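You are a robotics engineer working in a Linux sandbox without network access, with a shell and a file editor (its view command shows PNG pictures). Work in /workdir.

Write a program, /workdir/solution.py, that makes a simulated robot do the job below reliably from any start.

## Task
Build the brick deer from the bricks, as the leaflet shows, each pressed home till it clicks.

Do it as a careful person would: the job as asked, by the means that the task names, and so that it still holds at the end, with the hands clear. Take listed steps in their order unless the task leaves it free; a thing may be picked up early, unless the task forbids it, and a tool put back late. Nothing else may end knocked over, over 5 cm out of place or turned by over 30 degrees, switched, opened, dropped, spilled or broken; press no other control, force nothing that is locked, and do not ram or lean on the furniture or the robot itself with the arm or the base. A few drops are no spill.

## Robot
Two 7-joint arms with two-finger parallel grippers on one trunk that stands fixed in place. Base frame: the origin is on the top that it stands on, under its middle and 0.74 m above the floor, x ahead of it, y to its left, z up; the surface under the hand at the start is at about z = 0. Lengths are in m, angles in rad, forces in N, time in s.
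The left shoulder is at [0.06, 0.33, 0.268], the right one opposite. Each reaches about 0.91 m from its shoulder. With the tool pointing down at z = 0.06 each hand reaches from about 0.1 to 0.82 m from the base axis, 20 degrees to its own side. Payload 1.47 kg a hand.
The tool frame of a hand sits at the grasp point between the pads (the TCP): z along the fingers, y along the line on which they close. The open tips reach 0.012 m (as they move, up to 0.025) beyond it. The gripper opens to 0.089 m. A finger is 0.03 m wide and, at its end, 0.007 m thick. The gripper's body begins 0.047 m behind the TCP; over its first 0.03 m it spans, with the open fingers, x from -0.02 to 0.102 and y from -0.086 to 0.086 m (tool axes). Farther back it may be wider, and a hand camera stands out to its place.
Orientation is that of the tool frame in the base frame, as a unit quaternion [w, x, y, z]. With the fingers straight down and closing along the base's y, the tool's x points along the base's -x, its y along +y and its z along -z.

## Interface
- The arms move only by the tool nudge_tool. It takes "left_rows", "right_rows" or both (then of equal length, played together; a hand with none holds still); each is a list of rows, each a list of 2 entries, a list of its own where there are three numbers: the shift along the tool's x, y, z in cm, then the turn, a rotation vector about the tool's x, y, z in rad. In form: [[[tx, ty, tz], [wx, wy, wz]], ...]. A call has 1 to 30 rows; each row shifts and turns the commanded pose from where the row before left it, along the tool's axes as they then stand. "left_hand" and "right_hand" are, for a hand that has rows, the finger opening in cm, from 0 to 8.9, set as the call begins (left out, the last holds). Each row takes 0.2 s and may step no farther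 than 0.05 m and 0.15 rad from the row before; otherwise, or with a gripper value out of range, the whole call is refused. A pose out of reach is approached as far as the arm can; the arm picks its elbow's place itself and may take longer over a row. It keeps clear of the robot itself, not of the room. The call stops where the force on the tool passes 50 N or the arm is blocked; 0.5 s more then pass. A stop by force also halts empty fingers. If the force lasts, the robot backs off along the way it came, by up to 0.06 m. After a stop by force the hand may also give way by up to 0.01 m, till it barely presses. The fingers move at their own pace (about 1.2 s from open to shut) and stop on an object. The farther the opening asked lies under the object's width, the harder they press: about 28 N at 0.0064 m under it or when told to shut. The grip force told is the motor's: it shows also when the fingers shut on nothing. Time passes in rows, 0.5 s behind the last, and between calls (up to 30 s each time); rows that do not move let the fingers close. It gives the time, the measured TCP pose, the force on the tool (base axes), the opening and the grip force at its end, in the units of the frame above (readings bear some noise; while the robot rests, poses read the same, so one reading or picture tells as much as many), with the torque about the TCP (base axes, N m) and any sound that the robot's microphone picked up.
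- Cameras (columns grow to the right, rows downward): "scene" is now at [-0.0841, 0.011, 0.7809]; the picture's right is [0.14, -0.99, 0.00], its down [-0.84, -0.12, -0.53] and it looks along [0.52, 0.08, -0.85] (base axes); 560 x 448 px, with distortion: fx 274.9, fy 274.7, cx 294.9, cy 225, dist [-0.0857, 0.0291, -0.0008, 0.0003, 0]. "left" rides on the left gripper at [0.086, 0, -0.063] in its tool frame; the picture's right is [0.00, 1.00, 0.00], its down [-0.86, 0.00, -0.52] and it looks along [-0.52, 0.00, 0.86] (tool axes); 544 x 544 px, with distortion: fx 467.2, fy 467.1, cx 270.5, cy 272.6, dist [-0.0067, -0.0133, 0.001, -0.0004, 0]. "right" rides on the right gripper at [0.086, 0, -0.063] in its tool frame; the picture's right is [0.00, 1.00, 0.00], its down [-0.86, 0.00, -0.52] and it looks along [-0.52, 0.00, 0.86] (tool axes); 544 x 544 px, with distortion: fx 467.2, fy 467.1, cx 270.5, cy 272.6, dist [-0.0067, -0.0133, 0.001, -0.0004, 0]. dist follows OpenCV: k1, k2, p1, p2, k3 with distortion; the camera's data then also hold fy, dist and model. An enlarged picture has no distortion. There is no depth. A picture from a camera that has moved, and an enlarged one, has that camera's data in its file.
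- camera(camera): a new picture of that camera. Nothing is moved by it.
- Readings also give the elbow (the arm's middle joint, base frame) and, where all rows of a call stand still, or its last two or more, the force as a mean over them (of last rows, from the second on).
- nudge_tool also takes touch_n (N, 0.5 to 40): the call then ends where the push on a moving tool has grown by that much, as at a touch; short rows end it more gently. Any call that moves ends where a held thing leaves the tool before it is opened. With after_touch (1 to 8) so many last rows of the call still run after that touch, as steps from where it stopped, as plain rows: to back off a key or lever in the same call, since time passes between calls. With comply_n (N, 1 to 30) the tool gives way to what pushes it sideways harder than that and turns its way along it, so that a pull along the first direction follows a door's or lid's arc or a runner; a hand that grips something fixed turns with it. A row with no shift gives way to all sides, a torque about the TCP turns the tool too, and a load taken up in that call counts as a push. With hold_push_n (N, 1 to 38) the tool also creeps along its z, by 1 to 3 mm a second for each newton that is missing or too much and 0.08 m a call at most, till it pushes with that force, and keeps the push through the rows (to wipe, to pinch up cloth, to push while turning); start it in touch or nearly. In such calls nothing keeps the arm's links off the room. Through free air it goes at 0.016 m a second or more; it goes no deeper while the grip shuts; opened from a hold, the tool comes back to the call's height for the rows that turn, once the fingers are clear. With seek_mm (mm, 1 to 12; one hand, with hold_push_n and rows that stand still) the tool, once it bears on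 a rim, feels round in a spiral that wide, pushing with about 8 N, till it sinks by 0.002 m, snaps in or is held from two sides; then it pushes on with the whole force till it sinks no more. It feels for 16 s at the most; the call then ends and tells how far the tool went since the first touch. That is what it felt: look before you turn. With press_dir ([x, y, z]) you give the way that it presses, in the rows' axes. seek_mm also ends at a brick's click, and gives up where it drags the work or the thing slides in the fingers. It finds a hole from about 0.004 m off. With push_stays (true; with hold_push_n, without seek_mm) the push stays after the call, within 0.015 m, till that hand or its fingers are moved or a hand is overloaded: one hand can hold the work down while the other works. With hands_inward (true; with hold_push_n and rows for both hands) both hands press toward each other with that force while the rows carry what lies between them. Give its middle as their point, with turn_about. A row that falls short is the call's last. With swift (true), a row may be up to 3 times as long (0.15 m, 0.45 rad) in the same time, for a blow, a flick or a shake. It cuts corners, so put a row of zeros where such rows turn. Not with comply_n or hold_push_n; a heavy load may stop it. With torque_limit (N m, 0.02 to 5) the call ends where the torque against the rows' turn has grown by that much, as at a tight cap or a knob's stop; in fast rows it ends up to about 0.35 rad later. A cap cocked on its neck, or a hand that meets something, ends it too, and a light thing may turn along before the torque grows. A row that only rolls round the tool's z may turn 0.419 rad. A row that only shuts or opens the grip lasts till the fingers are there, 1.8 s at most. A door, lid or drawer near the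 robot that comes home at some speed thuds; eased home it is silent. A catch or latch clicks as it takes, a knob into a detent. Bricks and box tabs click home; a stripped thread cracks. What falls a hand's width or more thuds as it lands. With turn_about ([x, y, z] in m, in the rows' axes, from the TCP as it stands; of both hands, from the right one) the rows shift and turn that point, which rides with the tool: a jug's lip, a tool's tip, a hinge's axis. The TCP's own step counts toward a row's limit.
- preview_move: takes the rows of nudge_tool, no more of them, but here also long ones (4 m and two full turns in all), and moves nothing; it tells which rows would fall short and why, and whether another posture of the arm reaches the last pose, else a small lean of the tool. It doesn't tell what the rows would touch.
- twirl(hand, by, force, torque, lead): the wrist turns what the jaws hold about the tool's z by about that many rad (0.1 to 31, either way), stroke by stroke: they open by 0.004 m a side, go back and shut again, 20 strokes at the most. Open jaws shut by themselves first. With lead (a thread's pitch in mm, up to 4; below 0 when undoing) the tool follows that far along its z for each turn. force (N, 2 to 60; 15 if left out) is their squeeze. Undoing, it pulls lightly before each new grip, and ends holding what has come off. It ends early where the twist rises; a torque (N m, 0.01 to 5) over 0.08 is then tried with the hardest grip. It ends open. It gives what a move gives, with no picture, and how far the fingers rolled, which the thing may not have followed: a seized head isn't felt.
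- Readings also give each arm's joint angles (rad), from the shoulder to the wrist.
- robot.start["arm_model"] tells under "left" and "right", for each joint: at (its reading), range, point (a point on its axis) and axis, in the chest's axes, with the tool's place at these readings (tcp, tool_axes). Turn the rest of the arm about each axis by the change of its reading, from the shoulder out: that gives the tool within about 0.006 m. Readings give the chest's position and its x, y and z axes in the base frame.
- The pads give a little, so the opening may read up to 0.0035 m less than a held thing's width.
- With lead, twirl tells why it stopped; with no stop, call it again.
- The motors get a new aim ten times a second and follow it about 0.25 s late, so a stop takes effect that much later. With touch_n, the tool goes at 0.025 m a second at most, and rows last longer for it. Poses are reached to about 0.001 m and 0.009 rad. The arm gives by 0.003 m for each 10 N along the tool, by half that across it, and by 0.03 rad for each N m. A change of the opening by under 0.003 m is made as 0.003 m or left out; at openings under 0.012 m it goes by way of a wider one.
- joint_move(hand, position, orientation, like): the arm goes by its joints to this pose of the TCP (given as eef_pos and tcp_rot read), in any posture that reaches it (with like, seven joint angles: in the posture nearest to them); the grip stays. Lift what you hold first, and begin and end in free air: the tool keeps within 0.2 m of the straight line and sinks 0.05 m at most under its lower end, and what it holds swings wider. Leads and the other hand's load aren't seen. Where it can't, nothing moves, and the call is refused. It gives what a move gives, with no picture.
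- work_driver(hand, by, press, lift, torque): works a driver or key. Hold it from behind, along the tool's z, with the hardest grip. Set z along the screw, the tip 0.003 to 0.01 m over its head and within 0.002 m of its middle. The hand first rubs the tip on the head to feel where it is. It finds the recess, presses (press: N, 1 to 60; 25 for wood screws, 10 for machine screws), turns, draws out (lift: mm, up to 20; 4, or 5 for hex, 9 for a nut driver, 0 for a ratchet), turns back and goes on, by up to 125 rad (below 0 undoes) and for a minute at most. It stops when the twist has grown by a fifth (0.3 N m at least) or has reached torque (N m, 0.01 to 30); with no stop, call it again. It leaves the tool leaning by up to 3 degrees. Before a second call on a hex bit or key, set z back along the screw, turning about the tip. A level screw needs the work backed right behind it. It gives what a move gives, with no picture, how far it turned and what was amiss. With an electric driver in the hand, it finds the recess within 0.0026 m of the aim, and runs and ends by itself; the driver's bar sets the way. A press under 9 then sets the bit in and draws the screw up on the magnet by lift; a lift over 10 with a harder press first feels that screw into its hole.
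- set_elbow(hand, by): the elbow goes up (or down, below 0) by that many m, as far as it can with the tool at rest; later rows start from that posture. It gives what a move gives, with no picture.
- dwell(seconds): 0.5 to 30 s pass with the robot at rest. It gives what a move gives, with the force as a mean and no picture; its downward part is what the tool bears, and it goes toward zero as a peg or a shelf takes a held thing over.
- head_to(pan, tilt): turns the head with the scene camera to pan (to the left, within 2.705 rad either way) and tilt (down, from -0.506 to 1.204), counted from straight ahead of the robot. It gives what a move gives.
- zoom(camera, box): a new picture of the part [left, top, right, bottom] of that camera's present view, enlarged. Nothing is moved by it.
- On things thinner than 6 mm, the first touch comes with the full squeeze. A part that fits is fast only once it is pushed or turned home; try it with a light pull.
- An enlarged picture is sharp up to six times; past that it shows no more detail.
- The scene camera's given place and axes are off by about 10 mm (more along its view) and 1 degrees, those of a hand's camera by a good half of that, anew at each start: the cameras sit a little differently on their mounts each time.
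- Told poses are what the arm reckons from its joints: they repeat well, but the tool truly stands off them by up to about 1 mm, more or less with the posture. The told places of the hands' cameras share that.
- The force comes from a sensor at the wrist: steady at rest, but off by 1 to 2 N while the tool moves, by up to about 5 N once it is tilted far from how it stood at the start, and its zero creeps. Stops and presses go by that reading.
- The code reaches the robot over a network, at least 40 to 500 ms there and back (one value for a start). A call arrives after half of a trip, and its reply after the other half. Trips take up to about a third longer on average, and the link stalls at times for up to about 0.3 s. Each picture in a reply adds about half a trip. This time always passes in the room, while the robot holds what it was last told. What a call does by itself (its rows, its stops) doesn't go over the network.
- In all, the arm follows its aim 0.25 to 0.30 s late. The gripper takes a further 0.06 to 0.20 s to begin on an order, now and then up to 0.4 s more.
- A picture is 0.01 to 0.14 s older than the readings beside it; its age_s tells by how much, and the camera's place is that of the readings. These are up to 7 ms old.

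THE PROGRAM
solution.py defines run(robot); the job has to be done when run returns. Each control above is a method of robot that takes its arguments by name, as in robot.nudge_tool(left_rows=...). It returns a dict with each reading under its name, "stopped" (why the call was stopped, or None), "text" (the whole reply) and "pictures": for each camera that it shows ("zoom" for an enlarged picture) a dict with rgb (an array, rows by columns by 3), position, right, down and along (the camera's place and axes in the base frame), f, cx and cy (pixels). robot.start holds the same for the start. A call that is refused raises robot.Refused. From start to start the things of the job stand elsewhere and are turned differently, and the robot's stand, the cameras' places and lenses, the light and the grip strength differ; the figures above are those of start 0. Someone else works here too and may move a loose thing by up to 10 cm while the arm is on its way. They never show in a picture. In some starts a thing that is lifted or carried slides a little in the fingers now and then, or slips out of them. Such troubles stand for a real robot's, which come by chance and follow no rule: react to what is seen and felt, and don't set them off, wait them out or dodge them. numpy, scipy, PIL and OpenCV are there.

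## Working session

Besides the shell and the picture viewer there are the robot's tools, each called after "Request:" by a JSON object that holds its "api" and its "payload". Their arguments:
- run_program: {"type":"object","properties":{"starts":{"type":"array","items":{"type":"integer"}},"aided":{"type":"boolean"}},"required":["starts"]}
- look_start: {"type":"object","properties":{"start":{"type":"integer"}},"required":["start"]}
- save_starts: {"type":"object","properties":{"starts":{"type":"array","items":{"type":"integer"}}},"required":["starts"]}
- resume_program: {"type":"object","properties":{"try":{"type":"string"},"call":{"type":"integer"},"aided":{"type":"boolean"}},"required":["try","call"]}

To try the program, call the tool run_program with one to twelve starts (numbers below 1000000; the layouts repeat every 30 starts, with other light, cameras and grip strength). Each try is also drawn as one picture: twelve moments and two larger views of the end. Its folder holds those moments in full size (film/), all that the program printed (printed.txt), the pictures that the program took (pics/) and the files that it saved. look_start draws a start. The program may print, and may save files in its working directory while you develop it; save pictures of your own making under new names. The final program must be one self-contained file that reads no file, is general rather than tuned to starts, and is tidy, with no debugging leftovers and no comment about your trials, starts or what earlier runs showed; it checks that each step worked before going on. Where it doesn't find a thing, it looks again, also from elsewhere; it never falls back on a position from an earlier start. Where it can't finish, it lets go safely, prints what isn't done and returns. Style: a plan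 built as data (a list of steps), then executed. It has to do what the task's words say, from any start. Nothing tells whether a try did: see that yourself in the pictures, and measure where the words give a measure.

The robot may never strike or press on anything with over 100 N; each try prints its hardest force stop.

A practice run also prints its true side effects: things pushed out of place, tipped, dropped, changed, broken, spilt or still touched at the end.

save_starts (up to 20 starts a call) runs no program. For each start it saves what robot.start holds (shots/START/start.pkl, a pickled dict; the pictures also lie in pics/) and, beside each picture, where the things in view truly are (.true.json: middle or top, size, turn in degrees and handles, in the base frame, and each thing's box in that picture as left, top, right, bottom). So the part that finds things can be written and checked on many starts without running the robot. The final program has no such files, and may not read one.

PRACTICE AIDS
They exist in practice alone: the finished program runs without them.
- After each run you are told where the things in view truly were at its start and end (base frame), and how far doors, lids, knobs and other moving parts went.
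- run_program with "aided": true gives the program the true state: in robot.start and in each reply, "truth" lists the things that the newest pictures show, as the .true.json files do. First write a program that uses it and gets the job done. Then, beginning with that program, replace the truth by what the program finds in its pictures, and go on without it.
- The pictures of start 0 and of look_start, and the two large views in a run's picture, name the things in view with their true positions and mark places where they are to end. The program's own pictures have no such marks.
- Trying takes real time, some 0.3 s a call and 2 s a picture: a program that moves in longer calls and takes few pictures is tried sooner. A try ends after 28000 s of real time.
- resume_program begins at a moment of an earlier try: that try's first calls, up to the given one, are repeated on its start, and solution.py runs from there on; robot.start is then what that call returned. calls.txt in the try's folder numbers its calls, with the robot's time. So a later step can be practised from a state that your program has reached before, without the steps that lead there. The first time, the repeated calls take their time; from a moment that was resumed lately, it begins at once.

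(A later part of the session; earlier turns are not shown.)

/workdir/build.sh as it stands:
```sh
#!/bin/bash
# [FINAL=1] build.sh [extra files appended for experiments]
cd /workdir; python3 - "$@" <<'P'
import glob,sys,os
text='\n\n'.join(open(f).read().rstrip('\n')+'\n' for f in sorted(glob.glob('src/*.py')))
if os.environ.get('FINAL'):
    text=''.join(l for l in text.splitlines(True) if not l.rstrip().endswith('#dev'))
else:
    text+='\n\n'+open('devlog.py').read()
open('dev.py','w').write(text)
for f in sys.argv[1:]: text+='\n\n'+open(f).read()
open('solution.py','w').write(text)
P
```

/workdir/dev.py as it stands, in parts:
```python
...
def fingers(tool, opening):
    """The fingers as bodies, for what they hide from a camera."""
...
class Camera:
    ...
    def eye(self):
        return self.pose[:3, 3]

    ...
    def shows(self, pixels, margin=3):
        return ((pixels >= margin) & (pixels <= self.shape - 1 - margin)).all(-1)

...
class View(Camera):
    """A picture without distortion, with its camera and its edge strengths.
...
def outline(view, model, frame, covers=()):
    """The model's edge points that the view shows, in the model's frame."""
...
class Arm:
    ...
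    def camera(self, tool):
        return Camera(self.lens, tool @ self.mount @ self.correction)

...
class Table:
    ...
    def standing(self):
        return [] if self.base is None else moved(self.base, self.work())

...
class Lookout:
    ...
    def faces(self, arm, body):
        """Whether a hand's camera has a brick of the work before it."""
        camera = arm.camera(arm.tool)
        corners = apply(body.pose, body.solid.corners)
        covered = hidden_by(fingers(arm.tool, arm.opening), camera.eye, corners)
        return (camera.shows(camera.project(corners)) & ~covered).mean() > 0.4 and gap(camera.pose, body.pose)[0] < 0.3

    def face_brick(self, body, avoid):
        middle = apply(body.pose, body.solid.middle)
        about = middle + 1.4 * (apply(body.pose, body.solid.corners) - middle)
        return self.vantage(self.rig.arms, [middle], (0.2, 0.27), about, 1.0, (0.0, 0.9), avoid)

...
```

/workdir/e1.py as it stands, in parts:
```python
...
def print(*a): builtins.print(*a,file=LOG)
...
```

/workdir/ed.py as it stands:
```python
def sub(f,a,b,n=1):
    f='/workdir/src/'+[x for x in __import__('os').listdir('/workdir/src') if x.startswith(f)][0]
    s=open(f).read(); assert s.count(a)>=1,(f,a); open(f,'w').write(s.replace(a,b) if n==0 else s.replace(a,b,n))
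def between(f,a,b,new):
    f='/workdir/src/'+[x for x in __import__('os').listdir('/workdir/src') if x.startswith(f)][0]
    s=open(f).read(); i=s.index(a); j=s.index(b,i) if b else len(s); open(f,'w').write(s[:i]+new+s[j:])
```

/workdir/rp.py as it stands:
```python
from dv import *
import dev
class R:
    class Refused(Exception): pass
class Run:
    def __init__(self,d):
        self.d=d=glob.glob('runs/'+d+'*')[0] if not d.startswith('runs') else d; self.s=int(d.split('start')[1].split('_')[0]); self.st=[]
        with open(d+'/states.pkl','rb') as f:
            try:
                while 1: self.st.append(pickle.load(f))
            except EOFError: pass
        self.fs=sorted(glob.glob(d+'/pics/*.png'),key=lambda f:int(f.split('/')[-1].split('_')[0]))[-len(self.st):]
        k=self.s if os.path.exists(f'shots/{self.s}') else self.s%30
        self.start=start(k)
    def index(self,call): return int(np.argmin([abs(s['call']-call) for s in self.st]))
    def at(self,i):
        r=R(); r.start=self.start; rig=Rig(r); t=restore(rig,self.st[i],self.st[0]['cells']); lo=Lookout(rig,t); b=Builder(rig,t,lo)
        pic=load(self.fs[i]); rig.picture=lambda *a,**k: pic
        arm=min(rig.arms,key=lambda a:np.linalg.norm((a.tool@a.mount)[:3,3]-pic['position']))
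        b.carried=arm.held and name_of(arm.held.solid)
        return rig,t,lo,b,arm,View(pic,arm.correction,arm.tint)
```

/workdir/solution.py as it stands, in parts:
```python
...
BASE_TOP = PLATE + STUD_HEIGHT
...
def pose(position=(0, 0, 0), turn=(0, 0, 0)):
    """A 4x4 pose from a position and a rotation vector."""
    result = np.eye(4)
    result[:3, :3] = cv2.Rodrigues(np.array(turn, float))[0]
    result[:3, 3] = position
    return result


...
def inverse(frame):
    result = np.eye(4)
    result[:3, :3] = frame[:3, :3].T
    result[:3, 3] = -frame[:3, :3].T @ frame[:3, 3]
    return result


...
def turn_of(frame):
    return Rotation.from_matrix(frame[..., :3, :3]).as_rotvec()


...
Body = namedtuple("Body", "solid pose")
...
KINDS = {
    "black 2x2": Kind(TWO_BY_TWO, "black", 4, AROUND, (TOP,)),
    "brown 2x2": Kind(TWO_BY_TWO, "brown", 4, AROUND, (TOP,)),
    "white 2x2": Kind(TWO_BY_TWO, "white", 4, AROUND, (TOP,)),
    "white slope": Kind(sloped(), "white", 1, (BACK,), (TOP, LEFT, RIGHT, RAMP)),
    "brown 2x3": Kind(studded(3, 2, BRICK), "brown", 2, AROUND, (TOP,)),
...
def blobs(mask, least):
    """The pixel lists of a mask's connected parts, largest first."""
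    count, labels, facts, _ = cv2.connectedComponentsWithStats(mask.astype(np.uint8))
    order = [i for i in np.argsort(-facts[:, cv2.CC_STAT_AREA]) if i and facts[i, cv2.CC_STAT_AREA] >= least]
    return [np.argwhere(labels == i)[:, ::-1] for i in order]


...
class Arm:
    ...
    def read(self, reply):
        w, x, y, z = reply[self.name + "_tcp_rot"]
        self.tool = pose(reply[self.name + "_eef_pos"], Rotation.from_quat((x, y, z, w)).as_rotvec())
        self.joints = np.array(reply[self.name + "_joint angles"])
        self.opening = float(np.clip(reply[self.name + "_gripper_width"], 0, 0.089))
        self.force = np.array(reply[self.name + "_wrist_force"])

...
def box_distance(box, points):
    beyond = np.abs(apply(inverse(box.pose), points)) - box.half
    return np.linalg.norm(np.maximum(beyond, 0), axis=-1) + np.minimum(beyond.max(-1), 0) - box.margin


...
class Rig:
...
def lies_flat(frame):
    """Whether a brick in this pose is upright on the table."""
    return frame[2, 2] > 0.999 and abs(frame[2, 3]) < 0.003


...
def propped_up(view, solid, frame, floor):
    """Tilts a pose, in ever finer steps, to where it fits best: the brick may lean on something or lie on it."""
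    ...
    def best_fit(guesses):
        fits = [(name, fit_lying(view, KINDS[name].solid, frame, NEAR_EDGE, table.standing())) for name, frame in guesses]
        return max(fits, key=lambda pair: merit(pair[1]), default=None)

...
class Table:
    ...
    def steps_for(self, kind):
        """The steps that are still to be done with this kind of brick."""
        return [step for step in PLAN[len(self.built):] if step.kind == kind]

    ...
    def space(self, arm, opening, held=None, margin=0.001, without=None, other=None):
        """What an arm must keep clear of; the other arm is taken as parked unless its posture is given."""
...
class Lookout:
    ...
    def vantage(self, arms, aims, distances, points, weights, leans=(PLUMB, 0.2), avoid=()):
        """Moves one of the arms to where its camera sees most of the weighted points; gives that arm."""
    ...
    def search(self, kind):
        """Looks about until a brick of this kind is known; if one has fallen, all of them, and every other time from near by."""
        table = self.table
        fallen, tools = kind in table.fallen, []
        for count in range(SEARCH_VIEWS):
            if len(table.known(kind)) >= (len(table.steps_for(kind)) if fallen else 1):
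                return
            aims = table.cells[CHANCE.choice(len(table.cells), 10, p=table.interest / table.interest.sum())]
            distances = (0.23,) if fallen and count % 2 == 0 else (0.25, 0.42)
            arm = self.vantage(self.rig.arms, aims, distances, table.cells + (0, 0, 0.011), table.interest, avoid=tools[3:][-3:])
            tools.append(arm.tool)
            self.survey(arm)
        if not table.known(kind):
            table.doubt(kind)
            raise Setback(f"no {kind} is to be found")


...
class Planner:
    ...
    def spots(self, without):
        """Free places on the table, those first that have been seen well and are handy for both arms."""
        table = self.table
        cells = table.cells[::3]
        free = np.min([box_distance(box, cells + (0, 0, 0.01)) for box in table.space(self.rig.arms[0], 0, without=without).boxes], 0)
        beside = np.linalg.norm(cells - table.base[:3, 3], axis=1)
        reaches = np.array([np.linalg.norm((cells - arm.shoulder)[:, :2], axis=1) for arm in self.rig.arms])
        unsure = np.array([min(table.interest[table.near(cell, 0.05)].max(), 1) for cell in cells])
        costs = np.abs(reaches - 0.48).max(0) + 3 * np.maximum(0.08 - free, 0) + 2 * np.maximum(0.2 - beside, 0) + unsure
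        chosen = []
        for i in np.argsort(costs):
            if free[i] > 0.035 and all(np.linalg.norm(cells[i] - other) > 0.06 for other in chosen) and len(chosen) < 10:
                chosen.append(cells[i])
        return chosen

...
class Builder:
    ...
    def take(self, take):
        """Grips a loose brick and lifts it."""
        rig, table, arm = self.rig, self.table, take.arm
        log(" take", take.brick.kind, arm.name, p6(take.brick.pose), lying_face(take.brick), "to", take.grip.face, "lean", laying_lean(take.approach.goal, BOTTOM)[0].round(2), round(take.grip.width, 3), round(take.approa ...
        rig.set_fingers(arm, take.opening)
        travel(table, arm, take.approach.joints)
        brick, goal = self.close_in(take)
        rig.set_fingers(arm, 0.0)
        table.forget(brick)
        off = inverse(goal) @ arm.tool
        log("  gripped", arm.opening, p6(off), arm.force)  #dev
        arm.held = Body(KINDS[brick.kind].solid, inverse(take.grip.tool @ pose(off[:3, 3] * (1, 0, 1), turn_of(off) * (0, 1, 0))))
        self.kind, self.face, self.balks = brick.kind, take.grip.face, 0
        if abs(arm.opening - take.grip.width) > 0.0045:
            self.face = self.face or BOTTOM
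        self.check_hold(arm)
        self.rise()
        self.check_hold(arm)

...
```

```bash
cd /workdir; cat src/40_arms.py
```

```text
# ---------------------------------------------------------------- the arms

# Balls that cover an upright arm: link, then x, y (towards the other arm) and z from the shoulder, and radius.
LINK_BALLS = np.array([
    (0, 0, 0, -0.265, 0.06), (0, 0, 0, -0.2, 0.05), (0, 0, 0, -0.14, 0.05), (0, 0, 0, -0.07, 0.05),
    (0, 0, 0, 0, 0.055), (1, 0, 0.075, 0, 0.052), (1, 0, 0.08, 0.06, 0.048), (1, 0, 0.075, 0.135, 0.05),
    (1, 0, 0, 0.135, 0.052), (1, 0, 0, 0.19, 0.048), (2, 0.02, 0, 0.245, 0.05), (2, 0.0525, 0, 0.293, 0.052),
    (3, 0.0525, -0.072, 0.293, 0.048), (3, 0.015, -0.072, 0.345, 0.045), (3, -0.025, -0.07, 0.4, 0.047),
    (3, -0.025, 0, 0.41, 0.045), (3, -0.025, 0, 0.47, 0.042), (4, -0.025, -0.005, 0.52, 0.042),
    (4, -0.025, -0.045, 0.575, 0.038), (4, -0.025, -0.055, 0.6355, 0.04), (5, -0.025, 0, 0.6355, 0.043),
    (5, -0.065, 0, 0.635, 0.043), (5, -0.101, 0, 0.63, 0.045), (5, -0.101, 0, 0.69, 0.042)])
TRUNK_BALLS = slice(0, 10)
OUTER_BALLS = slice(19, None)
SWIVELS = (0.0, -0.35, 0.35, -0.7, 0.7, -1.1, 1.1)
WRIST_REACH = 0.725
BENT_WRIST = 0.4
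JOINT_STIFFNESS = np.array((1500, 1500, 1000, 1000, 1000, 800, 800))
PARKED = (-0.04, -0.42, 0.3, 1.28, 0.14, 2.2)


def downward(point, yaw, lean=0.0):
    """A tool pose with the fingers down and the camera towards yaw; lean tips the fingers to the camera's side."""
    return flat(point[0], point[1], yaw, point[2]) @ pose(turn=(np.pi, 0, 0)) @ pose(turn=(0, lean, 0))


def hand_balls(opening):
    """Balls (x, y, z, radius in the tool frame) that cover the gripper, its fingers and its camera."""
    half, tip = opening / 2, finger_reach(opening)
    balls = [(0, 0, -0.14, 0.042), (0.086, 0, -0.066, 0.022), (0.07, 0, -0.095, 0.016), (0.05, 0, -0.125, 0.016)]
    for side in (-1, 1):
        balls += [(0, side * 0.018, -0.1, 0.04), (0, side * 0.02, -0.066, 0.024),
                  (0, side * (half + 0.022), tip - 0.07, 0.022), (0, side * (half + 0.014), tip - 0.048, 0.016),
                  (0, side * (half + 0.008), tip - 0.03, 0.008), (0, side * (half + 0.007), tip - 0.019, 0.007)]
        balls += [(x, side * (half + 0.004), tip - back, 0.004)
                  for x in (-0.011, -0.004, 0.004, 0.011) for back in (0.004, 0.012, 0.022)]
    return np.array(balls)


def solid_balls(body):
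    """Balls that fill a brick."""
    radius = min(body.solid.size.min(), PITCH) / 2
    spans = [np.linspace(low + radius, high - radius, int(round((high - low) / PITCH + 0.1)) or 1)
             for low, high in zip(body.solid.low, body.solid.high)]
    centres = apply(body.pose, list(itertools.product(*spans)))
    return np.c_[centres, np.full(len(centres), radius + 0.003)]


class Arm:
    """Kinematics of one arm, for many postures at once, and what is known of its state."""

    def __init__(self, name, start):
        model, chest = start["arm_model"][name], np.array(start["chest position"])
        self.name = name
        self.side = 1 if name == "left" else -1
        self.axes, self.points = unit(np.array(model["axis"])), np.array(model["point"]) + chest
        upright = self.frames(-np.array([model["at"]]))[0]
        self.axes = np.einsum("nij,nj->ni", upright[:, :3, :3], self.axes)
        self.points = np.einsum("nij,nj->ni", upright[:, :3, :3], self.points) + upright[:, :3, 3]
        tool = pose(np.array(model["tcp"]) + chest)
        tool[:3, :3] = Rotation.from_matrix(np.transpose(model["tool_axes"])).as_matrix()
        self.tip = upright[-1] @ tool
        self.shoulder = self.points[0]
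        self.limits = np.array(model["range"]) + np.outer((0.08, 0.08, 0.08, 0.05, 0.08, 0.08, 0.15), (1, -1))
        self.limits[3, 0] = 0.56
        self.read(start)
        self.lens = start["pictures"][name]
        self.mount = inverse(self.tool) @ told_pose(self.lens)
        self.correction = np.eye(4)
        self.tint = np.ones(3)
        self.ordered = np.zeros(6)
        self.held = None
        self.unrest, self.shunned = 0.0, []

    def read(self, reply):
        w, x, y, z = reply[self.name + "_tcp_rot"]
        self.tool = pose(reply[self.name + "_eef_pos"], Rotation.from_quat((x, y, z, w)).as_rotvec())
        self.joints = np.array(reply[self.name + "_joint angles"])
        self.opening = float(np.clip(reply[self.name + "_gripper_width"], 0, 0.089))
        self.force = np.array(reply[self.name + "_wrist_force"])

    def lead(self):
        """How far the small shifts that were ordered have run ahead of the tool, but for a constant."""
        return self.ordered - np.r_[self.tool[:3, 3], 0, 0, 0]

    def frames(self, joints):
        result = np.zeros((len(joints), 7, 4, 4))
        result[..., 3, 3] = 1
        skew = np.cross(np.eye(3)[None], self.axes[:, None])
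        sine, cosine = np.sin(joints)[..., None, None], np.cos(joints)[..., None, None]
        result[..., :3, :3] = np.eye(3) + sine * skew + (1 - cosine) * (skew @ skew)
        result[..., :3, 3] = self.points - np.einsum("nkij,kj->nki", result[..., :3, :3], self.points)
        for i in range(1, 7):
            result[:, i] = result[:, i - 1] @ result[:, i]
        return result

    def tools(self, joints):
        return self.frames(joints)[:, -1] @ self.tip

    def rates(self, frames):
        """How the tool shifts and turns with each joint."""
        axes = np.einsum("nkij,kj->nki", frames[..., :3, :3], self.axes)
        points = np.einsum("nkij,kj->nki", frames[..., :3, :3], self.points) + frames[..., :3, 3]
        return np.concatenate([np.cross(axes, (frames[:, -1:] @ self.tip)[..., :3, 3] - points), axes], 2)

    def give(self, force):
        """The shift and turn by which the tool gives way to a force."""
        rates = self.rates(self.frames(self.joints[None]))[0]
        return (rates[:, :3] @ force / JOINT_STIFFNESS) @ rates

    def converge(self, joints, goals, rounds, keep_swivel=False):
        """Steps towards the goals with the least joint motion, as the robot does; also tells which arrived."""
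        for count in range(rounds + 1):
            frames = self.frames(joints)
            tools = frames[:, -1] @ self.tip
            twist = goals[:, :3, :3] @ tools[:, :3, :3].transpose(0, 2, 1)
            error = np.c_[goals[:, :3, 3] - tools[:, :3, 3], 0.3 * turn_of(twist)]
            remaining = np.abs(error).max(1)
            if count == rounds or remaining.max() < 1e-5:
                break
            rates = self.rates(frames) * (1, 1, 1, 0.3, 0.3, 0.3)
            if keep_swivel:
                rates[:, 2] = 0
            damping = (1e-6 + 0.02 * np.minimum(remaining, 0.1))[:, None, None] * np.eye(6)
            step = (rates @ np.linalg.solve(rates.transpose(0, 2, 1) @ rates + damping, error[..., None]))[..., 0]
            joints = joints + step * np.minimum(1, 0.5 / np.maximum(np.abs(step).max(1, keepdims=True), 1e-9))
            joints[:, :6] = np.clip(joints[:, :6], *self.limits[:6].T)
        return joints, (remaining < 3e-4) & (np.abs(joints[:, 6]) < self.limits[6, 1])

    def wrists(self, goals):
        return goals[:, :3, 3] - 0.247 * goals[:, :3, 2] - self.shoulder

    def postures(self, goals, swivels=SWIVELS):
        """Elbow-up postures that reach the goals, and the goal that each belongs to."""
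        goals = np.array(goals).reshape(-1, 4, 4)
        wrists = self.wrists(goals)
        which = np.repeat(np.flatnonzero(np.linalg.norm(wrists, axis=1) < WRIST_REACH), len(swivels))
        if not len(which):
            return np.zeros((0, 7)), which
        joints = np.tile((0.0, 0.1, 0.0, 1.9, 0.0, 1.0, 0.0), (len(which), 1))
        joints[:, 2] = np.resize(swivels, len(which))
        joints[:, 0] = np.arctan2(wrists[which, 1], wrists[which, 0]) * self.axes[0, 2] - joints[:, 2]
        rest = self.tools(joints)[:, :3, :3].transpose(0, 2, 1) @ goals[which, :3, :3]
        joints[:, 6] = np.arctan2(rest[:, 1, 0] - rest[:, 0, 1], rest[:, 0, 0] + rest[:, 1, 1]) * self.axes[6, 2]
        joints, _ = self.converge(joints, goals[which], 22, True)
        joints[:, 6] = (joints[:, 6] + np.pi) % (2 * np.pi) - np.pi
        joints, arrived = self.converge(joints, goals[which], 0, True)
        return joints[arrived], which[arrived]

    def balls(self, joints, opening, held=None):
        """Centres (postures x balls x 3) and radii of the balls that cover the arm and what it holds."""
        frames = self.frames(joints)
        links = frames[:, LINK_BALLS[:, 0].astype(int)]
        upright = self.shoulder + LINK_BALLS[:, 1:4] * (1, -self.side, 1)
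        arm = np.einsum("nkij,kj->nki", links[..., :3, :3], upright) + links[..., :3, 3]
        local = hand_balls(opening) if held is None else np.vstack([hand_balls(opening), solid_balls(held)])
        tools = frames[:, -1] @ self.tip
        hand = local[:, :3] @ tools[:, :3, :3].transpose(0, 2, 1) + tools[:, None, :3, 3]
        return np.concatenate([arm, hand], 1), np.r_[LINK_BALLS[:, 4], local[:, 3]]

    def parked(self):
        return np.r_[PARKED, np.clip(self.joints[6], *self.limits[6])]

    def cover(self, joints, margin):
        centres, radii = self.balls(joints[None], self.opening, self.held)
        return np.c_[centres[0], radii + margin]

    def camera(self, tool):
        return Camera(self.lens, tool @ self.mount @ self.correction)

    def facing(self, target, distance, yaw, lean):
        """A tool pose from which the hand's camera has the target in the middle of its picture."""
        tool = downward((0, 0, 0), yaw, lean)
        return pose(target - apply(tool @ self.mount, (0, 0, distance))) @ tool

    def strain(self, joints):
        """How awkward postures are: swivelled, with a straight wrist, near a joint's end, or not got to before.

        After setbacks chance has a share in it, so that the same choice is not made over and over.
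        """
        spare = np.minimum(joints - self.limits[:, 0], self.limits[:, 1] - joints)
        return (0.3 * np.abs(joints[:, 2]) + 4 * np.maximum(0.3 - spare, 0).sum(1)
                + 3 * np.maximum(BENT_WRIST - joints[:, 5], 0) + self.unrest * CHANCE.random(len(joints))
                + sum(5 * np.exp(-self.effort(joints, posture) ** 2) for posture in self.shunned))

    def effort(self, first, second):
        return np.linalg.norm((second - first) * (1.5, 1.5, 1, 1, 0.6, 0.6, 0.4), axis=-1)


# ---------------------------------------------------------------- keeping clear of things

Box = namedtuple("Box", "pose half margin")

ROOM_LOW, ROOM_HIGH = np.array((-0.36, -0.85, -1.0)), np.array((1.1, 0.85, 0.95))
TRAVEL_CLEARANCE = 0.008


def box_around(body, margin=0.001):
    return Box(body.pose @ pose(body.solid.middle), np.ptp(body.solid.hull, axis=0) / 2, margin)


# The head's post: a round foot, a bracket on it, and a pole that leans back up to the head.
FOOT = Body(Solid(0.054 * circle(12)[:, :2], 0.066, spacing=0.05), pose((0, 0, 0.033), (np.pi / 2, 0, 0)))
BRACKET = Body(block(0.19, 0.058, 0.022, spacing=0.03), pose((-0.016, 0, 0.089)))
POST_BOXES = [Box(np.eye(4), (0, 0, 0.045), 0.054), box_around(BRACKET, 0.003)]
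POLE = np.vstack([(0, 0, 0.075, 0.036), np.linspace((0, 0, 0.107, 0.03), (-0.165, 0, 0.7, 0.03), 24), (-0.13, 0, 0.8, 0.14)])


def box_distance(box, points):
    beyond = np.abs(apply(inverse(box.pose), points)) - box.half
    return np.linalg.norm(np.maximum(beyond, 0), axis=-1) + np.minimum(beyond.max(-1), 0) - box.margin


class Space:
    """What one arm has to keep clear of, with a given opening and load."""

    def __init__(self, arm, boxes, balls, opening, held=None):
        self.arm, self.opening, self.held = arm, opening, held
        self.boxes, self.balls = boxes, balls

    def clearance(self, joints):
        """The least distance from anything, up to 5 cm, for each posture; that of the fingers counts fourfold."""
        centres, radii = self.arm.balls(joints, self.opening, self.held)
        trunk, outer = centres[:, TRUNK_BALLS], centres[:, OUTER_BALLS]
        own = np.linalg.norm(outer[:, :, None] - trunk[:, None], axis=3) - radii[OUTER_BALLS, None] - radii[TRUNK_BALLS]
        centres, radii = centres[:, 5:], radii[5:]
        fine = radii < 0.012
        room = np.minimum(centres - ROOM_LOW, ROOM_HIGH - centres).min(2)
        room = np.minimum(room, centres[..., 2] + np.where(fine, 0.01, -0.002)) - radii
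        points, sizes, room = centres.reshape(-1, 3), np.tile(radii, len(joints)), np.minimum(room, 0.05).ravel()
        for box in self.boxes:
            span = np.linalg.norm(box.half) + box.margin + 0.11
            near = np.flatnonzero(((points - box.pose[:3, 3]) ** 2).sum(1) < span ** 2)
            room[near] = np.minimum(room[near], box_distance(box, points[near]) - sizes[near])
        balls = self.balls[:, :3]
        apart = np.sqrt(np.maximum((points ** 2).sum(1)[:, None] + (balls ** 2).sum(1) - 2 * points @ balls.T, 0))
        room = np.minimum(room, (apart - self.balls[:, 3]).min(1) - sizes).reshape(len(joints), -1)
        return np.minimum((room * np.where(fine, 4, 1)).min(1), own.min((1, 2)) - 0.015)

    def glide(self, joints, goals):
        """Follows straight moves of the tool: the postures at their ends and the least clearance on the way."""
        if not len(joints):
            return joints, np.zeros(0)
        starts, room = self.arm.tools(joints), self.clearance(joints)
        shifts = goals[:, :3, 3] - starts[:, :3, 3]
        turns = turn_of(goals[:, :3, :3] @ starts[:, :3, :3].transpose(0, 2, 1))
        steps = int(max(np.linalg.norm(shifts, axis=1).max() / 0.012, np.linalg.norm(turns, axis=1).max() / 0.1)) + 1
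        joints = joints.copy()
        for part in np.linspace(0, 1, steps + 1)[1:]:
            going = np.flatnonzero(room > 0)
            if not len(going):
                break
            between = starts[going].copy()
            between[:, :3, :3] = Rotation.from_rotvec(part * turns[going]).as_matrix() @ between[:, :3, :3]
            between[:, :3, 3] += part * shifts[going]
            joints[going], arrived = self.arm.converge(joints[going], between, 4)
            room[going] = np.where(arrived, np.minimum(room[going], self.clearance(joints[going])), -1)
        return joints, room

    def joins(self, first, second):
        """Whether a straight move of the joints is clear; from a tight spot it must not get any tighter."""
        steps = int(np.abs((second - first) * (1.5, 1.5, 1, 1, 0.6, 0.6, 0.3)).max() / 0.03) + 3
        path = np.linspace(first, second, steps)
        wanted = min(TRAVEL_CLEARANCE, self.clearance(path[[0, -1]]).min() - 0.001)
        return self.clearance(path[2::5]).min() > wanted and self.clearance(path).min() > wanted

    def route(self, first, last, attempt):
        """Postures to go through from one posture to another, or None; later attempts go farther round."""
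        if not attempt and self.joins(first, last):
            return [last]
        ends = np.array([first, last])
        nodes = [ends]
        for height in (0.04, 0.1, 0.2, 0.3):
            tools = raised(self.arm.tools(ends), height)
            nodes += [self.arm.converge(ends, tools, 12)[0], self.arm.converge(ends, tools, 12, True)[0]]
        blend = first + CHANCE.random((260, 1)) * (last - first)
        spread = CHANCE.normal(size=(260, 7)) * CHANCE.uniform(0.1, 0.7 + 0.2 * attempt, (260, 1))
        nodes = np.clip(np.vstack(nodes + [blend + spread * (1, 1, 0.7, 1, 0.5, 1, 1)]), *self.arm.limits.T)
        usable = (self.clearance(nodes) > TRAVEL_CLEARANCE + 0.003) & (self.arm.tools(nodes)[:, 2, 2] < -0.3)
        usable &= nodes[:, 5] > min(BENT_WRIST, ends[:, 5].max())
        nodes = np.vstack([ends, nodes[2:][usable[2:]]])
        costs = self.arm.effort(nodes[:, None], nodes[None]) + 0.4 + 0.5 * attempt * CHANCE.random(len(nodes))
        costs[0, 1] = costs[1, 0] = 0
        checked = set()
        for _ in range(250):
            before = dijkstra(costs, indices=0, return_predecessors=True)[1]
            chain = [1]
            while before[chain[0]] >= 0:
                chain.insert(0, before[chain[0]])
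            if chain[0] != 0:
                break
            for a, b in zip(chain, chain[1:]):
                if (a, b) not in checked and not self.joins(nodes[a], nodes[b]):
                    costs[a, b] = costs[b, a] = 0
                    break
                checked.add((a, b))
            else:
                return list(nodes[chain[1:]])
        return None
```

```bash
cd /workdir; cat > t23.py <<'E'
from rp import *
import dev, sys, time
for d in sys.argv[1:]:
    r=Run(d); out=[]
    for i in range(1,len(r.st)):
        if r.st[i]['built']>r.st[i-1]['built']:
            rig,t,lo,b,arm,view=r.at(i)
            f=lo.faces(arm,t.standing()[-1])
            got=[]
            dev.travel=lambda table,a,j: (setattr(a,'joints',j),setattr(a,'tool',a.tools(j[None])[0]))
            tools=[arm.tool]; s=''
            if r.st[i]['built'] in (1,6,10,12,14):
              for k in range(2):
                try:
                    a=lo.face_brick(t.standing()[-1],tools); tools.append(a.tool)
                    cam=a.camera(a.tool); 
                    ln=outline(View(dict(a.lens),np.eye(4)) if 0 else type('V',(),dict(eye=cam.eye,project=cam.project,clear=lambda s,p,m:cam.shows(p,m)))(),t.standing()[-1:],np.eye(4),t.standing()[:-1]+fingers(a.tool,a.opening)) if 0 else None
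                    s+=f'{a.name[0]}{int(lo.faces(a,t.standing()[-1]))}'
                except Setback as e: s+='X'
            out.append(f"{r.st[i]['built']}:{int(f)}{s}")
    print(d,' '.join(out))
E
python3 t23.py 028_start79 028_start64 028_start74 028_start81 028_start84
```

```text
028_start79 1:1l1r1 2:1 3:1 4:1 5:1 6:1l1r1 7:1 8:1 9:1 10:1l1l1 11:1 12:1l1l1 12:1l1l1 13:1 14:1l1l1
028_start64 1:1r1l1 2:1 3:1 4:1 5:1 6:1r1r1 7:1 8:1 9:1 10:1r1r1 11:1 12:1l1r1 13:1 14:1r1r1
028_start74 1:1r1r1 2:1 3:1 4:1 5:1 6:1r1r1 7:1 8:1 9:1 10:1l1l1 11:1 12:1l1l1 13:1 14:1l1l1
028_start81 1:1r1r1 2:1 3:1 4:1 5:1 6:1r1r1 7:1 8:1 9:1 10:1l1l1 11:1 12:1l1r1 13:1 14:1l1r1
028_start84 1:1r1l1 2:1 3:1 4:1 5:1 6:1r1l1 7:1 8:1 9:1 10:1r1l1 11:1 12:1r1r1 13:1 14:1r1l1
```

```bash
cd /workdir; cat src/50_room.py src/55_bricks.py
```

```text
# ---------------------------------------------------------------- finding the leaflet, the wall, the cup and the base

# The leaflet's frame stands on the table under its middle, with x towards the wall.
LEAFLET = Solid([(-0.0945, 0), (0.0965, 0), (0.055, 0.263)], 0.416, spacing=0.008)
SHEET = pose((-0.0945, 0, 0), (0, 0.5169, 0))
SHEET_GREENS = [(0.148, 0.218), (0.048, 0.207), (-0.052, 0.205), (-0.149, 0.203), (0.151, 0.117), (-0.037, 0.033),
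                (-0.117, 0.055), (-0.15, 0.07), (-0.15, 0.024)]
WALL_BEHIND_LEAFLET = 0.11


def on_sheet(places):
    return apply(SHEET, np.c_[np.zeros(len(places)), places])


def flat_grid(frame, xs, ys, yaws):
    turns = np.array([flat(0, 0, yaw) for yaw in yaws])
    frames = np.tile(turns, (len(xs) * len(ys), 1, 1))
    frames[:, :2, 3] = np.repeat(list(itertools.product(xs, ys)), len(yaws), 0)
    return frame @ frames


def spread(frames, points):
    return points @ frames[:, :3, :3].transpose(0, 2, 1) + frames[:, None, :3, 3]


def edge_scores(view, frames, points, tangents):
    """How well each placing of an outline lies on the picture's edges, from -1 to 1; hidden parts count as 0."""
    placed = spread(frames, points)
    pixels = view.project(placed)
    strength = view.edge_strength(pixels, view.normals(placed, tangents @ frames[:, :3, :3].transpose(0, 2, 1)))
    return ((strength - 2) / (strength + 2) * view.clear(pixels)).mean(1)


def find_leaflet(view):
    """The leaflet's pose by its print, its green pictures and its border, and its score."""
    grey = view.smooth.mean(2)
    printed = cv2.GaussianBlur(np.minimum(view.slope / (cv2.blur(grey, (9, 9)) + 10), 0.15), (0, 0), 3)
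    paper = cv2.GaussianBlur(cv2.dilate(grey, np.ones((3, 3))), (0, 0), 2) / np.median(grey[~view.blocked])
    inked = np.minimum(printed / 0.08, 1) * np.clip(paper, 0, 1) - 0.4
    green = np.clip(cv2.GaussianBlur(np.clip(view.greenness(), 0, 0.1), (0, 0), 2.5) / 0.04, 0, 1)
    inked, green = (np.float32(layer * ~view.blocked) for layer in (inked, green))
    inside = on_sheet(list(itertools.product(np.linspace(-0.185, 0.185, 8), np.linspace(0.025, 0.27, 5))))
    around = on_sheet([(y, z) for y in np.linspace(-0.2, 0.2, 5) for z in (-0.045, 0.34)]
                      + [(y, z) for y in (-0.25, 0.25) for z in np.linspace(0.02, 0.28, 4)])

    def likeness(frames):
        return (sample(inked, view.project(spread(frames, inside))).mean(1)
                - 0.5 * sample(inked, view.project(spread(frames, around))).mean(1)
                + 0.4 * sample(green, view.project(spread(frames, on_sheet(SHEET_GREENS)))).mean(1))

    frames = flat_grid(np.eye(4), np.arange(-0.2, 0.95, 0.03), np.arange(-0.75, 0.76, 0.03), np.arange(42) * np.pi / 21)
    frames = frames[(unit(frames[:, :3, 3]) * frames[:, :3, 0]).sum(1) > 0.3]
    scores = np.concatenate([likeness(part) for part in np.array_split(frames, 8)])
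    return settle_leaflet(view, frames[scores.argmax()], 0.18, likeness)


def settle_leaflet(view, frame, turn, likeness=lambda frames: 0):
    """Searches about a pose for the one whose border lies best on the edges; gives it and its score."""
    for share in (1, 0.25):
        lines = outline(view, [Body(LEAFLET, np.eye(4))], frame)
        front = np.flatnonzero(np.abs(apply(inverse(SHEET), lines.points)[:, 0]) < 0.002)[::2]
        if len(front) < 10:
            return frame, 0.0
        shifts = share * np.linspace(-0.036, 0.036, 25)
        frames = flat_grid(frame, shifts, shifts, share * np.linspace(-turn, turn, 15))
        scores = likeness(frames) + edge_scores(view, frames, lines.points[front], lines.tangents[front])
        frame = frames[scores.argmax()]
    return frame, scores.max()


def find_wall(view, leaflet):
    """The foot of the wall behind the leaflet; it runs as the table's front edge and its ends do."""
    along = np.linspace(-0.5, 0.5, 60)[:, None]
    front = flat_grid(np.eye(4), np.arange(-0.9, -0.6, 0.003), [0], [0])
    ends = [flat_grid(np.eye(4), [-0.35], side * np.arange(0.48, 0.84, 0.003), [np.pi / 2]) for side in (-1, 1)]

    def straightness(turn):
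        return sum(edge_scores(view, leaflet @ flat(0, 0, turn) @ frames, along * (0, length, 0),
                               np.tile((0, 1.0, 0), (len(along), 1))).max()
                   for frames, length in ((front, 1.1), (ends[0], 0.7), (ends[1], 0.7)))

    turn = max(np.radians(np.arange(-16, 16.1, 0.5)), key=straightness)
    return leaflet @ flat(0, 0, turn) @ pose((WALL_BEHIND_LEAFLET, 0, 0))


def table_tint(view, bare):
    """The camera's colour cast, taken from the grey table."""
    colour = np.median(view.rgb[bare], axis=0) + 1
    return colour / colour.mean()


def find_cups(view, allowed):
    """The places of yellow things that are bigger than a brick."""
    red, green, blue = np.moveaxis(view.smooth, -1, 0)
    yellow = allowed & (green > 2.2 * blue + 10) & (red > green) & (red < 1.6 * green)
    places = [view.ground(blob.mean(0), 0.055) for blob in blobs(yellow, 40)]
    return [flat(x, y, 0) for x, y, _ in places]


def find_base(view, allowed):
    """A rough pose of the green base plate and whether the view shows all of it, or None."""
    green = cv2.morphologyEx(np.uint8(allowed & (view.greenness() > 0.07)), cv2.MORPH_OPEN, np.ones((3, 3)))
    parts = [view.ground(blob, PLATE)[:, :2] for blob in blobs(green, 30)]
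    if not parts:
        return None
    points = np.vstack([part for part in parts if np.linalg.norm(part.mean(0) - parts[0].mean(0)) < 0.13])
    (x, y), sides, angle = cv2.minAreaRect(np.float32(1000 * points))
    if max(sides) < 50:
        return None
    whole = 148 < max(sides) < 180 and 86 < min(sides) < 115
    return flat(x / 1000, y / 1000, np.radians(angle + 90 * (sides[1] > sides[0]))), whole


def mount_correction(sightings, frame):
    """How a hand's camera sits off its told place, from the told poses and the base as seen from each of them.

    Also gives the base's pose, and the worst misfit in units of what is to be expected.
    """

    def errors(values):
        correction, base = pose(values[:3], values[3:6]), frame @ flat(*values[6:])
        result = [values[:3] / (0.007, 0.007, 0.012), values[3:6] / 0.012]
        for told, seen in sightings:
            off = inverse(base) @ told @ correction @ seen
            result += [off[:3, 3] / 0.001, turn_of(off) / 0.005]
        return np.concatenate(result)

    solved = least_squares(errors, np.zeros(9), x_scale=0.01)
    return pose(solved.x[:3], solved.x[3:6]), frame @ flat(*solved.x[6:]), np.abs(solved.fun[6:]).max()
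# ---------------------------------------------------------------- finding loose bricks

SHAPES = {kind.solid: kind.symmetry for kind in KINDS.values()}
KIND_NAMES = {(kind.solid, kind.colour): name for name, kind in KINDS.items()}
ON_TABLE = (0.004, 0.004, 0.0004, 0.002, 0.002, 0.12)
PROPPED = (0.004, 0.004, 0.001, 0.06, 0.06, 0.12)
TILTS = np.array(list(itertools.product((0, -1, 1), (0, -1, 1), (0, -0.5, 0.5))))


def lies_flat(frame):
    """Whether a brick in this pose is upright on the table."""
    return frame[2, 2] > 0.999 and abs(frame[2, 3]) < 0.003


def fit_lying(view, solid, frame, reach, covers):
    """Fits a brick that lies on any of its faces; unless it is upright on the table, it may be tilted."""
    level = pose(apply(frame, solid.middle))
    body = Body(solid, inverse(level) @ frame)
    found = fit(view, [body], level, ON_TABLE if lies_flat(frame) else PROPPED, reach, covers)
    return found._replace(pose=found.pose @ body.pose)


def main_directions(view, pixels):
    """The likeliest directions on the table, up to a quarter turn, of the edges at these pixels."""
    xx, xy, yy = view.tensor[pixels[:, 1], pixels[:, 0]].T
    angle = np.arctan2(2 * xy, xx - yy) / 2
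    along = view.ground(pixels + np.c_[-np.sin(angle), np.cos(angle)], 0.015) - view.ground(pixels, 0.015)
    yaws = np.arctan2(along[:, 1], along[:, 0])
    weights = np.minimum(np.sqrt(xx + yy), 12 * view.noise) ** 2
    trials = np.radians(np.arange(90))
    votes = np.exp(6 * (np.cos(4 * (yaws - trials[:, None])) - 1)) @ weights
    peaks = np.flatnonzero((votes >= np.roll(votes, 1)) & (votes > np.roll(votes, -1)) & (votes > 0.55 * votes.max()))
    return trials[peaks[np.argsort(-votes[peaks])][:2]]


def slide_into(view, solid, frame, blob):
    """Slides a solid's outline about inside a blob's bounds: the best merit and the pose that has it."""
    scale = view.scale(frame[:3, 3])
    corners = view.project(apply(frame, solid.hull))
    low = blob.min(0) - corners.min(0) - 0.005 * scale
    high = blob.max(0) - corners.max(0) + 0.005 * scale
    if (high < low).any():
        return -np.inf, frame
    step = max(1.5, 0.0012 * scale)
    shifts = np.dstack(np.meshgrid(*map(np.arange, low, high + step, (step, step)))).reshape(-1, 2)
    lines = outline(view, [Body(solid, np.eye(4))], frame)
    placed = apply(frame, lines.points[::2])
    normals = view.normals(placed, lines.tangents[::2] @ frame[:3, :3].T)
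    strength = view.edge_strength(view.project(placed) + shifts[:, None], normals) ** 2
    merits = (strength / (strength + 20) - 0.25).sum(1)
    middle = apply(frame, solid.middle)
    return merits.max(), pose(view.ground(view.project(middle) + shifts[merits.argmax()], middle[2]) - middle) @ frame


def propped_up(view, solid, frame, floor):
    """Tilts a pose, in ever finer steps, to where it fits best: the brick may lean on something or lie on it."""
    for step in (0.3, 0.2, 0.1, 0.05):
        bounds = view.project(apply(frame, solid.hull))
        trials = [grounded(solid, tipped(solid, frame, step * turn), floor) for turn in TILTS]
        frame = max((slide_into(view, solid, trial, bounds) for trial in trials), key=lambda pair: pair[0])[1]
    return frame


def merit(found):
    return (found.agrees - 0.3).sum()


def clearly_better(other, found):
    return merit(other) > merit(found) + 0.15 * abs(merit(found)) + 2


def convincing(found):
    """Whether a loose brick's fit is good enough; a tumbled one has more poses that may fit by chance."""
    return found.support > (0.42 if lies_flat(found.pose) else 0.56)


def colour_name(colours):
    red, green, blue = colours.T
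    warmth = (red - blue) / (red + blue + 0.1)
    yellowness = (green - blue) / (green + blue + 0.1) - (red - green) / (red + green + 0.1)
    if np.median(warmth) > 0.1:
        return "beige" if yellowness.mean() > 0.042 else "brown"
    if np.percentile(red + green + blue, 15) > 3 * 0.62:
        return "white"
    return "brown" if np.percentile(warmth, 75) > 0.15 else "black"


def colours_of(view, body, background):
    """The colours that a brick may have, judged against the table's; a fallen one may show shaded parts."""
    colours = view.smooth[~grown(~view.mask([body]), 1.5) & ~view.blocked] / background
    if len(colours) < 20:
        return []
    lit = colours[colours.sum(1) >= np.percentile(colours.sum(1), 65)]
    return [colour_name(colours)] if lies_flat(body.pose) else [colour_name(lit), colour_name(colours)]


def table_colour(view, inside, bare):
    """The colour of the bare table round about these pixels, or None."""
    scale = view.scale(view.ground(np.argwhere(inside).mean(0)[::-1]))
    distance = cv2.distanceTransform(np.uint8(~inside), cv2.DIST_L2, 3) / scale
    for reach in (0.014, 0.08):
        around = bare & (distance > 0.004) & (distance < reach)
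        if around.sum() > 30:
            return np.median(view.smooth[around], axis=0) + 1
    return None


def likely_bricks(view, table, blob, background):
    """The likeliest kinds and poses for a brick in a blob; only a kind that has been dropped may be tumbled."""
    placings = table.placings(view.ground(blob.mean(0), 0.012), main_directions(view, blob))
    guesses = [(*slide_into(view, solid, frame, blob), solid) for solid, frame in placings]
    guesses = sorted((guess for guess in guesses if guess[0] > 0), key=lambda guess: -guess[0])
    result, wanted = [], 4 + len(guesses) // 8
    for value, frame, solid in guesses[:2 * wanted]:
        if len(result) < wanted and value > 0.3 * guesses[0][0]:
            names = [KIND_NAMES.get((solid, colour)) for colour in colours_of(view, Body(solid, frame), background)]
            result += [(name, frame) for name in names if table.steps_for(name) and (name in table.fallen or lies_flat(frame))][:1]
    return result


def explain(view, table, blob, background):
    """The kind of brick and the fit that explain most of a blob's edges, or None."""

    def best_fit(guesses):
        fits = [(name, fit_lying(view, KINDS[name].solid, frame, NEAR_EDGE, table.standing())) for name, frame in guesses]
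        return max(fits, key=lambda pair: merit(pair[1]), default=None)

    guesses = likely_bricks(view, table, blob, background)
    best = best_fit(guesses)
    if best is None:
        return None
    best = best_fit((best[0], best[1].pose @ pose((shift, 0, 0))) for shift in (0, -PITCH, PITCH))
    if best[1].support > 0.75 or np.linalg.norm(best[1].pose[:3, 3] - view.eye) > 0.35:
        return best
    fallen = [guess for guess in guesses if guess[0] in table.fallen][:4]
    other = best_fit((name, propped_up(view, KINDS[name].solid, frame, floor)) for name, frame in fallen for floor in (0, BASE_TOP))
    return other if other is not None and clearly_better(other[1], best[1]) else best


def sharp_edges(view):
    """The pixels on edges that are sharper than a shadow's."""
    ridges = cv2.morphologyEx(view.slope, cv2.MORPH_TOPHAT, cv2.getStructuringElement(cv2.MORPH_ELLIPSE, (7, 7)))
    return ridges > 2.5 * view.noise + 0.006 * view.smooth.mean(2)


def off_green(view, table):
    """The pixels where something that is not part of the work covers the base plate."""
    scale = view.scale(table.base[:3, 3])
    green = ~grown(~grown(view.greenness() > 0.07, 0.003 * scale), 0.003 * scale)
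    covered = view.mask(table.standing()[:1]) & ~green & ~grown(view.mask(table.standing()[1:]), 0.003 * scale + 2)
    return grown(~grown(~covered, 0.003 * scale), 0.003 * scale) & ~view.blocked


def find_bricks(view, table, bare, covering):
    """The loose bricks that the view shows wholly, as (kind, fit), and the blobs that are left unexplained.

    bare: the pixels that look onto the open table; covering: those where something lies on the base plate.
    """
    scale = view.scale(view.ground(view.centre))
    edges = bare & sharp_edges(view) | covering
    busy = binary_fill_holes(~grown(~grown(edges, 0.004 * scale), 0.004 * scale)) & (bare | grown(covering, 0.006 * scale))
    bare = bare & ~grown(busy, 0.004 * scale)
    least = (0.009 * scale) ** 2
    waiting, found, left = blobs(busy, least), [], []
    while waiting:
        blob = waiting.pop()
        whole = np.zeros_like(busy)
        whole[blob[:, 1], blob[:, 0]] = True
        background, best = table_colour(view, whole, bare), None
        if background is not None and np.ptp(view.ground(blob), axis=0).max() < 0.22:
            best = explain(view, table, blob, background)
        if best is None or not convincing(best[1]):
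            left.append(blob)
            continue
        body = Body(KINDS[best[0]].solid, best[1].pose)
        halo = grown(view.mask([body]), 0.003 * view.scale(body.pose[:3, 3]) + 1)
        rest = blobs(whole & ~halo, least)
        cut = not view.clear(np.argwhere(grown(whole, 0.002 * scale))[:, ::-1]).all()
        may_be_longer = cut and rest and KINDS[best[0]].colour in ("brown", "beige")
        if may_be_longer or view.clear(np.argwhere(halo)[:, ::-1]).mean() < 0.98 or (whole & halo).sum() < 0.5 * halo.sum():
            left.append(blob)
        else:
            found.append(best)
            waiting += rest
    return found, left
```

```bash
cd /workdir; cat > unused.py <<'E'
import ast,re,collections,sys
src=open(sys.argv[1]).read(); tree=ast.parse(src)
words=collections.Counter()
for n in ast.walk(tree):
    if isinstance(n,ast.Name) and isinstance(n.ctx,ast.Load): words[n.id]+=1
    elif isinstance(n,ast.Attribute) and isinstance(n.ctx,ast.Load): words[n.attr]+=1
for n in ast.walk(tree):
    if isinstance(n,(ast.FunctionDef,ast.ClassDef)) and not words[n.name]: print('def',n.name)
    if isinstance(n,ast.Name) and isinstance(n.ctx,ast.Store) and not words[n.id] and n.id!='_': print('var',n.id,n.lineno)
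    if isinstance(n,ast.Attribute) and isinstance(n.ctx,ast.Store) and not words[n.attr]: print('attr',n.attr,n.lineno)
    if isinstance(n,(ast.Import,ast.ImportFrom)):
        for a in n.names:
            if not words[(a.asname or a.name)]: print('import',a.name)
    if isinstance(n,ast.FunctionDef):
        loads={m.id for m in ast.walk(n) if isinstance(m,ast.Name) and isinstance(m.ctx,ast.Load)}
        for a in n.args.args:
            if a.arg not in loads and a.arg!='self': print('arg',n.name,a.arg)
        for m in ast.walk(n):
            if isinstance(m,ast.Name) and isinstance(m.ctx,ast.Store) and m.id not in loads and m.id!='_': print('local',n.name,m.id)
import builtins
defined={n.name for n in ast.walk(tree) if isinstance(n,(ast.FunctionDef,ast.ClassDef))}|{n.id for n in ast.walk(tree) if isinstance(n,ast.Name) and isinstance(n.ctx,ast.Store)}|{a.arg for n in ast.walk(tree) if isinstance(n,ast.arguments) for a in n.args+n.kwonlyargs+[x for x in (n.vararg,n.kwarg) if x]}|{(a.asname or a.name) for n in ast.walk(tree) if isinstance(n,(ast.Import,ast.ImportFrom)) for a in n.names}|set(dir(builtins))|{n.name for n in ast.walk(tree) if isinstance(n,ast.ExceptHandler)}
for n in ast.walk(tree):
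    if isinstance(n,ast.Name) and n.id not in defined: print('UNDEFINED',n.id,n.lineno)
print('lines',src.count('\n'),'long',[(i+1,len(l)) for i,l in enumerate(src.splitlines()) if len(l)>125])
E
FINAL=1 ./build.sh; python3 unused.py solution.py; ./build.sh
```

```text
local blobs count
arg to_right brick
def run
lines 2339 long [(1158, 131), (1177, 132), (1634, 129), (1642, 129), (1827, 134), (2039, 130)]
```

```bash
cd /workdir; cat > /tmp/e.py <<'E'
from ed import *
sub('30','count, labels, facts, _ = cv2','_, labels, facts, _ = cv2')
sub('55','''            result += [(name, frame) for name in names if table.steps_for(name) and (name in table.fallen or lies_flat(frame))][:1]
''','''            names = [name for name in names if table.steps_for(name) and (name in table.fallen or lies_flat(frame))]
            result += [(name, frame) for name in names[:1]]
''')
sub('55','''    other = best_fit((name, propped_up(view, KINDS[name].solid, frame, floor)) for name, frame in fallen for floor in (0, BASE_TOP))
''','''    other = best_fit((name, propped_up(view, KINDS[name].solid, frame, floor))
                     for name, frame in fallen for floor in (0, BASE_TOP))
''')
sub('65','''        """Looks about until a brick of this kind is known; if one has fallen, all of them, and every other time from near by."""
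''','''        """Looks about until a brick of this kind is known; if one has fallen, until all of them are, and from nearer."""
''')
sub('65','''            arm = self.vantage(self.rig.arms, aims, distances, table.cells + (0, 0, 0.011), table.interest, avoid=tools[3:][-3:])
''','''            tops = table.cells + (0, 0, 0.011)
            arm = self.vantage(self.rig.arms, aims, distances, tops, table.interest, avoid=tools[3:][-3:])
''')
sub('70','''        free = np.min([box_distance(box, cells + (0, 0, 0.01)) for box in table.space(self.rig.arms[0], 0, without=without).boxes], 0)
''','''        boxes = table.space(self.rig.arms[0], 0, without=without).boxes
        free = np.min([box_distance(box, cells + (0, 0, 0.01)) for box in boxes], 0)
''')
sub('80','''        arm.held = Body(KINDS[brick.kind].solid, inverse(take.grip.tool @ pose(off[:3, 3] * (1, 0, 1), turn_of(off) * (0, 1, 0))))
''','''        grip = take.grip.tool @ pose(off[:3, 3] * (1, 0, 1), turn_of(off) * (0, 1, 0))
        arm.held = Body(KINDS[brick.kind].solid, inverse(grip))
''')
E
python3 - <<'E'
import sys; sys.path.insert(0,'/workdir'); exec(open('/tmp/e.py').read())
E
FINAL=1 ./build.sh; python3 unused.py solution.py; ./build.sh
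```

```text
arg to_right brick
def run
lines 2344 long []
```

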